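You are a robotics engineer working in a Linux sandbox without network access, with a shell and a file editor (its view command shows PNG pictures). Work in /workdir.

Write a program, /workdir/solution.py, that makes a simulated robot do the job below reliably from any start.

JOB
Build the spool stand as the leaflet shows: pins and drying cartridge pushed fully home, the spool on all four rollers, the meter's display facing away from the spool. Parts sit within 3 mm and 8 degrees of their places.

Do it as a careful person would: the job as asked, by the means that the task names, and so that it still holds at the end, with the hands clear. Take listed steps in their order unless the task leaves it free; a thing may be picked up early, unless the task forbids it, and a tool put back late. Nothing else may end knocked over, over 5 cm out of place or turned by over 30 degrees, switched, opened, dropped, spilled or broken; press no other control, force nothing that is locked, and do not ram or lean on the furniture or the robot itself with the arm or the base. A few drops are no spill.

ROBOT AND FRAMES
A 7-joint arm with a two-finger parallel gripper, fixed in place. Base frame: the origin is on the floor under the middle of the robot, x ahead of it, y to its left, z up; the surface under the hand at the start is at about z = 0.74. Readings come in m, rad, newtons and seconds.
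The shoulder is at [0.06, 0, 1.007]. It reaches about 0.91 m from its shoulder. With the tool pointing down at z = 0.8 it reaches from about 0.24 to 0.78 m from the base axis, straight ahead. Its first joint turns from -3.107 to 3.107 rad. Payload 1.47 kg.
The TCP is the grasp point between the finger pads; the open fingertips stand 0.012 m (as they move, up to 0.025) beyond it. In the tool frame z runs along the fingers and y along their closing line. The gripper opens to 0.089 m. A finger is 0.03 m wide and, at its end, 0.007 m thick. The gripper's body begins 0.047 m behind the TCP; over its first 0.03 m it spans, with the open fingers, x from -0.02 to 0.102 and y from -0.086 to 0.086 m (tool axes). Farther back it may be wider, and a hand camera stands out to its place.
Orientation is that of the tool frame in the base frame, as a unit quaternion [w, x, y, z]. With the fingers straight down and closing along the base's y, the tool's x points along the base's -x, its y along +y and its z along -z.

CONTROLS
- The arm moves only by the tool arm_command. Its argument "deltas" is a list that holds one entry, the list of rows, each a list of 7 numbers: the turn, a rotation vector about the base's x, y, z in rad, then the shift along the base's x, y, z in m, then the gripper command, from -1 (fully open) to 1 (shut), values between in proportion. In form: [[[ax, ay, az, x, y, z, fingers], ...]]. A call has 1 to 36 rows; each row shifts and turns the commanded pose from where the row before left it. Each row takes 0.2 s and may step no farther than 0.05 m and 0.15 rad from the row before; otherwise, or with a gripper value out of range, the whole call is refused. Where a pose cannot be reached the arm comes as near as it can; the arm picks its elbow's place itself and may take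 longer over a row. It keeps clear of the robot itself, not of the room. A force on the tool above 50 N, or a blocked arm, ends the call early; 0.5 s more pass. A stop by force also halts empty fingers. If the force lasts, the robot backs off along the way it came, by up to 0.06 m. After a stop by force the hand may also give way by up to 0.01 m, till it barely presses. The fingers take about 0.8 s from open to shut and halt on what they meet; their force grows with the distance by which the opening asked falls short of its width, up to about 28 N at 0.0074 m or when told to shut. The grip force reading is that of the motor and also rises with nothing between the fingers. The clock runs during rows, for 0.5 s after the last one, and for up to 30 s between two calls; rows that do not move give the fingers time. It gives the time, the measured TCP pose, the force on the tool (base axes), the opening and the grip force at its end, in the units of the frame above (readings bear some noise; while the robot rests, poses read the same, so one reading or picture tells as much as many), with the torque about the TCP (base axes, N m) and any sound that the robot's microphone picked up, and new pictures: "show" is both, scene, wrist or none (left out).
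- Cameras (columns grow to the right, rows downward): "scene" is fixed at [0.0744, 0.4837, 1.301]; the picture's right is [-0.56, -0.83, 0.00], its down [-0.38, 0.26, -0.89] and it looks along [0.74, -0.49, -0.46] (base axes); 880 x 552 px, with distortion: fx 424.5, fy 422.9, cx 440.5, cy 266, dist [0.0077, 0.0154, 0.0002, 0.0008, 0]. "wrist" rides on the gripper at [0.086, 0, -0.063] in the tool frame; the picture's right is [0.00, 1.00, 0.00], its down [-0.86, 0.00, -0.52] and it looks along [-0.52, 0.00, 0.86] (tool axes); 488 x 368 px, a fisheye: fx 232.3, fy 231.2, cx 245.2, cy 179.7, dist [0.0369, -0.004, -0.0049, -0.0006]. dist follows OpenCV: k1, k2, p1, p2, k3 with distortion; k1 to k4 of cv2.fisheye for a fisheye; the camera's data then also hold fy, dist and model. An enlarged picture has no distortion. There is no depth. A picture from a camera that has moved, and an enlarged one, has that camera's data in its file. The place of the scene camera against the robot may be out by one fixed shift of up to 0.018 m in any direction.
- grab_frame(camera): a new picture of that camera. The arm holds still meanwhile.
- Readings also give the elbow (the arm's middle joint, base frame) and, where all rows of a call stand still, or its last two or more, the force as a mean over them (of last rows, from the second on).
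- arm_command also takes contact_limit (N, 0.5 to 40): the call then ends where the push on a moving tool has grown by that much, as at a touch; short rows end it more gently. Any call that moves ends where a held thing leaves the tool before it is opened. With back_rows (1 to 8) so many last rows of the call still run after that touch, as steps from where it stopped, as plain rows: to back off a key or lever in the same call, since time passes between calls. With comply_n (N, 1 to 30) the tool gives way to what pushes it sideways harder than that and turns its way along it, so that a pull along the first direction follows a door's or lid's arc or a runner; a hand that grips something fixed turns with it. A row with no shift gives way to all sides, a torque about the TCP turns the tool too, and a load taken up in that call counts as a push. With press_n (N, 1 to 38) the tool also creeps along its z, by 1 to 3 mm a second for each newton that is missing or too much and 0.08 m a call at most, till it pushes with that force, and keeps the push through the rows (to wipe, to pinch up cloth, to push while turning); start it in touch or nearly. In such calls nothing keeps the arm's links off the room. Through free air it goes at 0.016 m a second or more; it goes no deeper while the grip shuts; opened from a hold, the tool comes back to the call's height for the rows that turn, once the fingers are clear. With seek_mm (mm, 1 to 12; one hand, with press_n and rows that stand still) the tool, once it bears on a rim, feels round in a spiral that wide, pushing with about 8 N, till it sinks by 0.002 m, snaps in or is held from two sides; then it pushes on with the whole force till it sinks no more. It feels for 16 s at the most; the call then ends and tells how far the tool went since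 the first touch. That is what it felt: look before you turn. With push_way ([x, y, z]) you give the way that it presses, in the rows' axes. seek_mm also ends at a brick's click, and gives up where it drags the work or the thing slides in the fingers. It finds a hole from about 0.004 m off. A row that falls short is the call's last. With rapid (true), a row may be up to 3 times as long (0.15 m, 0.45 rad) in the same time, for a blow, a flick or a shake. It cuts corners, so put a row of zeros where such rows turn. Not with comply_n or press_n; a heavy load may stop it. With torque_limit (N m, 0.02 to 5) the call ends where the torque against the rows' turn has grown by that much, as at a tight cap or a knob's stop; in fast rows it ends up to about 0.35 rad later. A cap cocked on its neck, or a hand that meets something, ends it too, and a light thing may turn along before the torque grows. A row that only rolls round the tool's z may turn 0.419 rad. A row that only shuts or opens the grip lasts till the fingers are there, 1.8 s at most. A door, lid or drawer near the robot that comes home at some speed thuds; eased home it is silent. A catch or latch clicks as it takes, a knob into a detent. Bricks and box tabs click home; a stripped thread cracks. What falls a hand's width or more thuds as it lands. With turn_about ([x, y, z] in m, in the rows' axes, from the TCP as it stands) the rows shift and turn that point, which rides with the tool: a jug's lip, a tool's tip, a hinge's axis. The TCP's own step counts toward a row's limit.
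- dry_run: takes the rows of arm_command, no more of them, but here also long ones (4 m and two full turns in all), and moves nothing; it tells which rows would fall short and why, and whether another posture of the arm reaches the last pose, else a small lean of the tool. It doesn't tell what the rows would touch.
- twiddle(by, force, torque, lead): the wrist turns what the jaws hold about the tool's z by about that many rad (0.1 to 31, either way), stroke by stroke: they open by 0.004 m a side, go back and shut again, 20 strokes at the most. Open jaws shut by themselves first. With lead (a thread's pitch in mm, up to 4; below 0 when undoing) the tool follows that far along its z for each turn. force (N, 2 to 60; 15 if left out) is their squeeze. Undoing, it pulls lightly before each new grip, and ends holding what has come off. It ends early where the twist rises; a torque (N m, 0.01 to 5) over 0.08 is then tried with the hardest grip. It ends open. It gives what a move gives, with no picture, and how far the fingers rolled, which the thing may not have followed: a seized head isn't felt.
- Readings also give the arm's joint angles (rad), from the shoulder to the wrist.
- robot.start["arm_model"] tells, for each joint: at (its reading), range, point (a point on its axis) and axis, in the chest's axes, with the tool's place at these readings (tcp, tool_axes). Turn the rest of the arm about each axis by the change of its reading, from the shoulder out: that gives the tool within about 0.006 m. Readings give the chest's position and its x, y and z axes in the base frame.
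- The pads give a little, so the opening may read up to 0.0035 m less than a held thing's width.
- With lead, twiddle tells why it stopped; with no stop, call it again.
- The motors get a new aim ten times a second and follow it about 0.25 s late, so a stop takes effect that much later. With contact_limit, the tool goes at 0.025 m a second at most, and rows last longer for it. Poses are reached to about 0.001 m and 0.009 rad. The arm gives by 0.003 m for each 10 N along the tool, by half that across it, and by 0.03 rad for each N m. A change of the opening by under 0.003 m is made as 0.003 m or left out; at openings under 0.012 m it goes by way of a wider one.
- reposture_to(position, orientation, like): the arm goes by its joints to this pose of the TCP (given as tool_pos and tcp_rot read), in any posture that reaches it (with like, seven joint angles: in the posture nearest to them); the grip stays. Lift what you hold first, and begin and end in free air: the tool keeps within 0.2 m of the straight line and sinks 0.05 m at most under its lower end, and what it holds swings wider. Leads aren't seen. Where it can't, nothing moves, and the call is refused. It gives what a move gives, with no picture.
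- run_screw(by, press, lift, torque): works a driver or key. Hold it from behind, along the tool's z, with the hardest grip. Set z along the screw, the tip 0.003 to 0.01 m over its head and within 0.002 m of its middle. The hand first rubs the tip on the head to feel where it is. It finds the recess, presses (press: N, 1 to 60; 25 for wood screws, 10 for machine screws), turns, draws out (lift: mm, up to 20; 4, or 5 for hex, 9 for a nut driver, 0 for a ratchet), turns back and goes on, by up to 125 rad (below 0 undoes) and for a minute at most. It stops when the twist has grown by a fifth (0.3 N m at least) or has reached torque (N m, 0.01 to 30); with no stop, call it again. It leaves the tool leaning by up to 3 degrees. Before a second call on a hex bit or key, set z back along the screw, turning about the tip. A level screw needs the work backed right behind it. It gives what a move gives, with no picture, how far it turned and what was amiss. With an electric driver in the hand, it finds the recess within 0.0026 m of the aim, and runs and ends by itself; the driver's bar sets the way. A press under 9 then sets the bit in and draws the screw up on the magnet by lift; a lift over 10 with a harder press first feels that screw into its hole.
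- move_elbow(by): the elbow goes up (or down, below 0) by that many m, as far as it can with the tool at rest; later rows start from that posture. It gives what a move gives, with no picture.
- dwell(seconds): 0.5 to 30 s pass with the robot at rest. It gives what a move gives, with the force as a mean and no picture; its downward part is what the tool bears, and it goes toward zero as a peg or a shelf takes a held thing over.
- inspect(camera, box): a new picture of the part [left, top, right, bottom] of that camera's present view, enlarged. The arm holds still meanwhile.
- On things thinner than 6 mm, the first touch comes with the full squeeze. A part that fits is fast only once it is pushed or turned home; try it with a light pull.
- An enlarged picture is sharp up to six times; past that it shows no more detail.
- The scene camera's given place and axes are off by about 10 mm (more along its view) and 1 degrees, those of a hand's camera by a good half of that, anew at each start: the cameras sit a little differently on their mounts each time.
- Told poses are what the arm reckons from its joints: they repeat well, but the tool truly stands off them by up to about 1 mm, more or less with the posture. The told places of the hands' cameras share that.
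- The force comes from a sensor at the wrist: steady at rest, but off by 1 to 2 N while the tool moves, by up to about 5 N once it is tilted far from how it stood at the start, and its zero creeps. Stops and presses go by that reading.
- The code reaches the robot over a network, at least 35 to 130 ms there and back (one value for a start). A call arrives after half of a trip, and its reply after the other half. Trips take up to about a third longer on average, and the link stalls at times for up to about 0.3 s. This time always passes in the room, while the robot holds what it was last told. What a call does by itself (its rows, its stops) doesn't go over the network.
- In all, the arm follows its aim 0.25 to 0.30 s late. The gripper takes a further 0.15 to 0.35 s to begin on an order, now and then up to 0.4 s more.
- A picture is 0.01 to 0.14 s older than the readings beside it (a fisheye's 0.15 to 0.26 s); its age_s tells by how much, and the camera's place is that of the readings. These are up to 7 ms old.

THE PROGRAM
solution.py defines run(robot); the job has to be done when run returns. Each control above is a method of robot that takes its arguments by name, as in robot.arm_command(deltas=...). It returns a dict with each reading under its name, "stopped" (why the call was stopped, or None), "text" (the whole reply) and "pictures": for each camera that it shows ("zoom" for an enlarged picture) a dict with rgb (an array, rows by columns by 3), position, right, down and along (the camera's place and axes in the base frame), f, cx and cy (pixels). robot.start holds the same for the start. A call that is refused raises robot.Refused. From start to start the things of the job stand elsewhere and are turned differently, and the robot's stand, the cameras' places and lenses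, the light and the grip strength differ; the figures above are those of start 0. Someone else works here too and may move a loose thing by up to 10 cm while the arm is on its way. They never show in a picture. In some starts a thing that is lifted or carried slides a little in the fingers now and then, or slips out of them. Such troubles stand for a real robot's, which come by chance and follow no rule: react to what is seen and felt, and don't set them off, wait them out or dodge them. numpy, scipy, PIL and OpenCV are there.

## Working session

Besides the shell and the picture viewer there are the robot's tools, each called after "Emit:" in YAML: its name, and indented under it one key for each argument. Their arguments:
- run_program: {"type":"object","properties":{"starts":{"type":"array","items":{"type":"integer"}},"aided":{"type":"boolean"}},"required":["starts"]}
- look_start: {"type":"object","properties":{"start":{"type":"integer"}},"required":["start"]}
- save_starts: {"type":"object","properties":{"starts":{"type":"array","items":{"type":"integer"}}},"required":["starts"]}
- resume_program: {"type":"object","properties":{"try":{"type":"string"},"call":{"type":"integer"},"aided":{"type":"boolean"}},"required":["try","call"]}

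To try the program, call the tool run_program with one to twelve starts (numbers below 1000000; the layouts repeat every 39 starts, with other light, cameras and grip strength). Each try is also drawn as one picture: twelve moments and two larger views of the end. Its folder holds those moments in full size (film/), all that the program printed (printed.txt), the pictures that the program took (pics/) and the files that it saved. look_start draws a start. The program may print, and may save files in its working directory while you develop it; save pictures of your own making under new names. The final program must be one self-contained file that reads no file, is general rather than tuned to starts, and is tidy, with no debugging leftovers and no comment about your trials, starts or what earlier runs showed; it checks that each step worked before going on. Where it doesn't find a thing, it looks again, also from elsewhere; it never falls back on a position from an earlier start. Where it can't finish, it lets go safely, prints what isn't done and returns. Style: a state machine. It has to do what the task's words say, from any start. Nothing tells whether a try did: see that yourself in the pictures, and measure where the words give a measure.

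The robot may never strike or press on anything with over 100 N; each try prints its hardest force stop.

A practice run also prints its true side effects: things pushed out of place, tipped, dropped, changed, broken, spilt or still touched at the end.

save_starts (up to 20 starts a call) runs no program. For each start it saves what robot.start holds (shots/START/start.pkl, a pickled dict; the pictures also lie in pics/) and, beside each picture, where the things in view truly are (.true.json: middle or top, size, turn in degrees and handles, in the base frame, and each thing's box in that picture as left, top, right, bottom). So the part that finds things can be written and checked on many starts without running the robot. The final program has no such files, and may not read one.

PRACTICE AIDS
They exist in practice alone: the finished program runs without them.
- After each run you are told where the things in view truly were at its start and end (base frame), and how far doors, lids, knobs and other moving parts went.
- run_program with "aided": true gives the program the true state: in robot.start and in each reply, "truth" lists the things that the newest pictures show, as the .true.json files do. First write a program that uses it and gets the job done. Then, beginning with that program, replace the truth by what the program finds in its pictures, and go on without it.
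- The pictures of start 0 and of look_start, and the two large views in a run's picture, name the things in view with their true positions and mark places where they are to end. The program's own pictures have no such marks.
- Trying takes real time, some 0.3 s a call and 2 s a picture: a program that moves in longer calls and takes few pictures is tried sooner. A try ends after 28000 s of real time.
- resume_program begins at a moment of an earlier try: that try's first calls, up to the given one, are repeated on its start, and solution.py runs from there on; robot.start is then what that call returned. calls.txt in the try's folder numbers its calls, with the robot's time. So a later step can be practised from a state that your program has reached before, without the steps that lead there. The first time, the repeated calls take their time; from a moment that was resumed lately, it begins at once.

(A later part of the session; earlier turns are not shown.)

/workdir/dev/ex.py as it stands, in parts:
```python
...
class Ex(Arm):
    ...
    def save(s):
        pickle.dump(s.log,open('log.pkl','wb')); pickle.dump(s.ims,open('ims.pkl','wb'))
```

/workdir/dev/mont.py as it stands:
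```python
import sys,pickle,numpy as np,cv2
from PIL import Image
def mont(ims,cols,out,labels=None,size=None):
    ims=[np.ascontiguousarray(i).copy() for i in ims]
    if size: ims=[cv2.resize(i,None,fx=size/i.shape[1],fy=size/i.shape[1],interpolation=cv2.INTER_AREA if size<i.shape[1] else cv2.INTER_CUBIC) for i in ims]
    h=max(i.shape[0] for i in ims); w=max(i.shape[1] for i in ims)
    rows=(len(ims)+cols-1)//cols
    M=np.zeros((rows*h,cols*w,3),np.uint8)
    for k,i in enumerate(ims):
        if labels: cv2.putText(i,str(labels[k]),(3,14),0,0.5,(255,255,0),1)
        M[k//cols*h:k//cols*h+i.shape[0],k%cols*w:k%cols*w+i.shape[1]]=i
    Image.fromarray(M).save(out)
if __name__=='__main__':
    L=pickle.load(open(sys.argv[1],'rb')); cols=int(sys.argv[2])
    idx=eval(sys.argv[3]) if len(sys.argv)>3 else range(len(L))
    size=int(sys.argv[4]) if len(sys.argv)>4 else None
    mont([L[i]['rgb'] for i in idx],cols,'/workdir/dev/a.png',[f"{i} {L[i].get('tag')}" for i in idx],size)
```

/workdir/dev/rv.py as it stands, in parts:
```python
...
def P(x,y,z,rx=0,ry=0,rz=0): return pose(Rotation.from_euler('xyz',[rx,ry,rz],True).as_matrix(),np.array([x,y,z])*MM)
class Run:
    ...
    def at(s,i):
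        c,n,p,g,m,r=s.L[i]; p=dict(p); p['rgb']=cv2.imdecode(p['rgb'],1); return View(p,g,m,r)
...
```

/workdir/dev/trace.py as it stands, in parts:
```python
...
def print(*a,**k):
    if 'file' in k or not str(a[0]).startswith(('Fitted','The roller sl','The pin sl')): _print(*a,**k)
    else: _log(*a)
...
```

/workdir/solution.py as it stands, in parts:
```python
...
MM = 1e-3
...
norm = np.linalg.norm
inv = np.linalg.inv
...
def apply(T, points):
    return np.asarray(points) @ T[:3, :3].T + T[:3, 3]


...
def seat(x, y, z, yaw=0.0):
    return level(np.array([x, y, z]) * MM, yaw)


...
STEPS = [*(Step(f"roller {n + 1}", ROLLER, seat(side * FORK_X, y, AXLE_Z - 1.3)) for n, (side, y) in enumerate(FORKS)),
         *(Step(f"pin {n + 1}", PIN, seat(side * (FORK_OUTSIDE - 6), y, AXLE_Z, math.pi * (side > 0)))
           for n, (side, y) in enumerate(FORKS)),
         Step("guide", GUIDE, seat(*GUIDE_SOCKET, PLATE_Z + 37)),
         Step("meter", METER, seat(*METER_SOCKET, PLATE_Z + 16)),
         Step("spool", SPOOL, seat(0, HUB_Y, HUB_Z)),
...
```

```bash
cd /workdir && md5sum solution.py; cd dev && cat > t99.py <<'E'
from rv import *
from PIL import Image,ImageDraw
T={452:((403,84,67),(380,93,855),(385,103,853),(463,26,789,67),(485,80,768,67)),
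453:((508,123,52),(488,138,855),(495,147,853),(550,51,789,52),(586,98,768,52)),
454:((330,381,138),(314,362,855),(306,370,854),(404,419,789,-42),(360,457,768,138)),
455:((334,334,105),(311,326,855),(308,337,853),(417,325,789,-75),(402,381,768,105)),
456:((420,467,-107),(444,459,855),(441,448,856),(356,519,789,72),(339,463,768,-107)),
457:((401,542,-143),(416,522,855),(407,515,854),(378,622,789,-143),(333,587,768,-143)),
458:((235,391,-120),(257,378,855),(251,368,854),None,(155,406,768,-120)),
459:((327,385,-147),(340,364,855),(331,358,856),(309,466,789,33),(261,434,768,-147)),
460:((440,-37,-37),(455,-16,855),(464,-23,853),(370,-81,789,-37),(417,-116,768,-37)),
461:((343,514,-52),(362,530,855),(369,521,854),(264,491,789,128),(299,445,768,-52)),
462:((479,491,-160),(487,467,855),(476,464,856),(481,573,789,19),(427,554,768,-160)),
463:((316,333,117),(294,322,855),(289,333,853),(398,341,789,116),(372,393,768,117))}
for k,(b,sp,ca,gu,me) in T.items():
    B=P(b[0],b[1],740,0,0,b[2])
    e=lambda p,i: None if p is None else round(float(norm(apply(inv(B),np.array(p[:3])*MM)-STEPS[i].seat[:3,3])/MM),1)
    print(k,'spool',e(sp,10),'cartridge',e(ca,11),'guide',e(gu,8),'meter',e(me,9),'meter yaw',me[3]-b[2])
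size=190; M=Image.new('RGB',(8*size,6*size))
for n,k in enumerate(T):
    for j,f in enumerate(sorted(glob.glob('/workdir/runs/053_start%d/pics/*_zoom.png'%k))[-4:]):
        im=Image.open(f).convert('RGB'); im.thumbnail((size,size)); at=((n%2*4+j)*size,n//2*size); M.paste(im,at); ImageDraw.Draw(M).text((at[0]+3,at[1]+3),str(k),fill='yellow')
M.save('a.png')
E
python3 t99.py
```

```text
3afc59c30d3ab4b8baa5a2f971a74ca8  solution.py
452 spool 0.8 cartridge 1.6 guide 1.0 meter 0.6 meter yaw 0
453 spool 0.6 cartridge 0.9 guide 1.1 meter 0.6 meter yaw 0
454 spool 0.9 cartridge 1.2 guide 1.0 meter 0.9 meter yaw 0
455 spool 1.9 cartridge 2.0 guide 1.0 meter 1.0 meter yaw 0
456 spool 0.8 cartridge 2.4 guide 1.3 meter 1.0 meter yaw 0
457 spool 0.4 cartridge 0.3 guide 0.9 meter 0.9 meter yaw 0
458 spool 0.7 cartridge 0.7 guide None meter 1.1 meter yaw 0
459 spool 0.7 cartridge 2.3 guide 1.3 meter 0.8 meter yaw 0
460 spool 1.1 cartridge 1.2 guide 0.8 meter 1.3 meter yaw 0
461 spool 1.0 cartridge 1.0 guide 0.9 meter 0.9 meter yaw 0
462 spool 0.8 cartridge 2.4 guide 0.8 meter 0.8 meter yaw 0
463 spool 0.6 cartridge 1.5 guide 0.6 meter 0.5 meter yaw 0
```

View /workdir/dev/a.png

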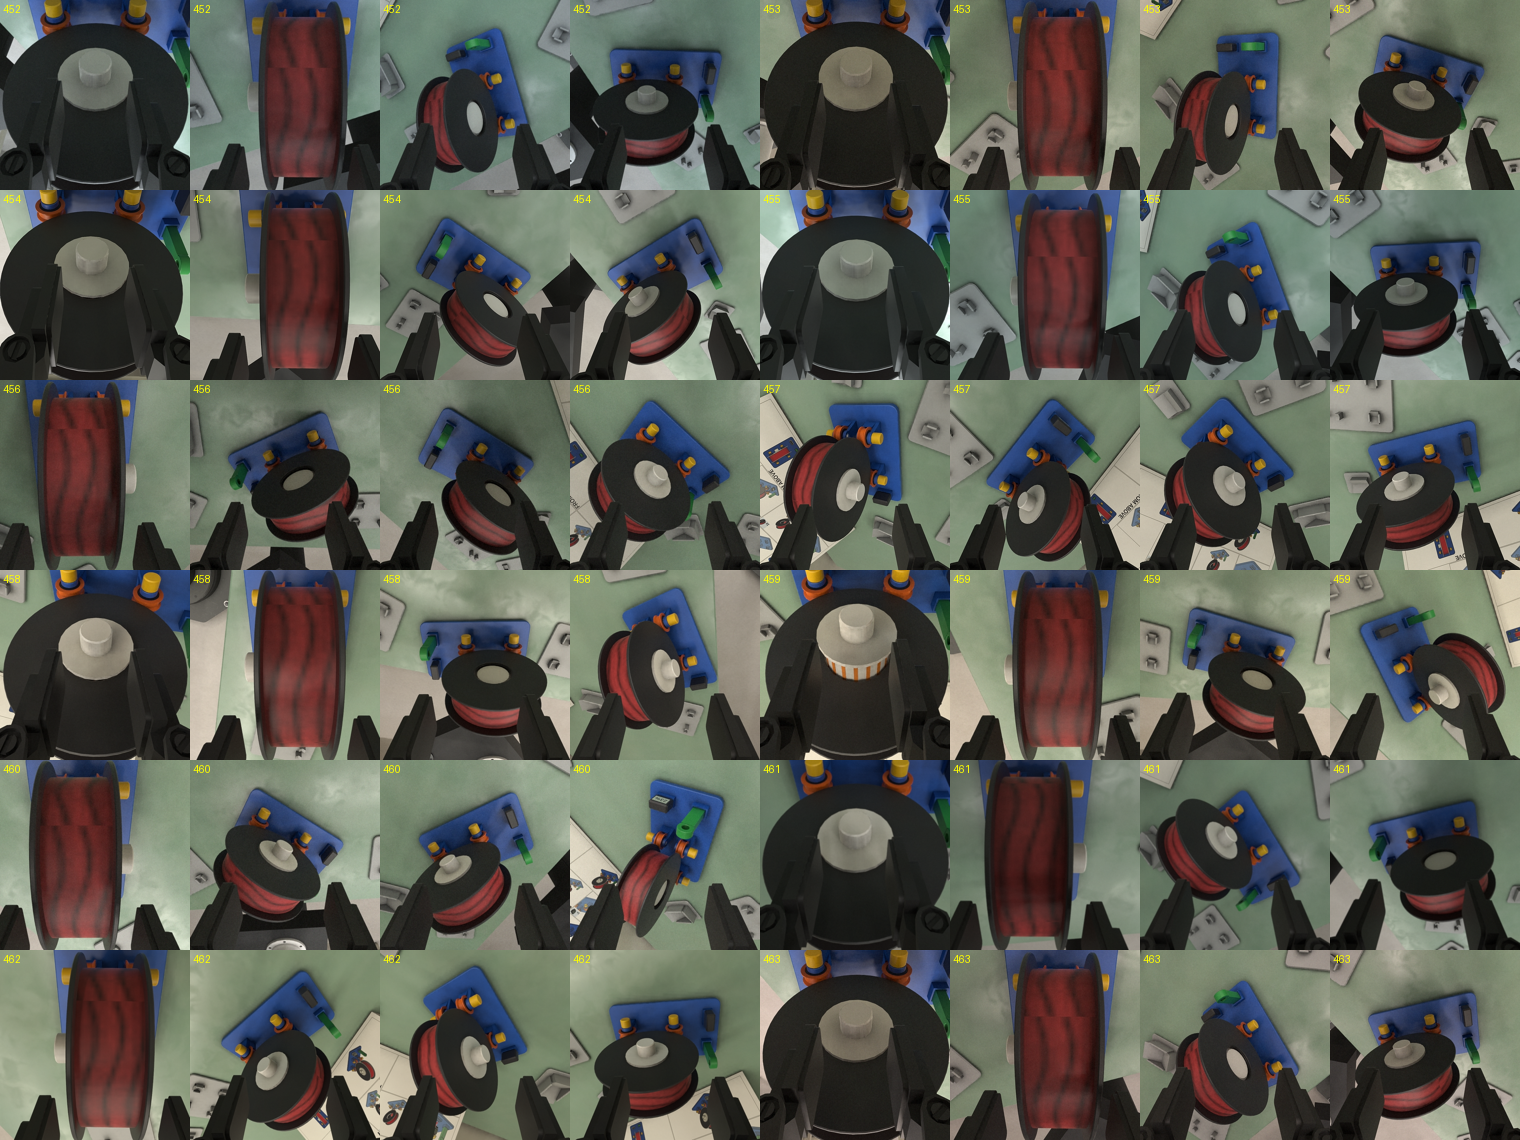

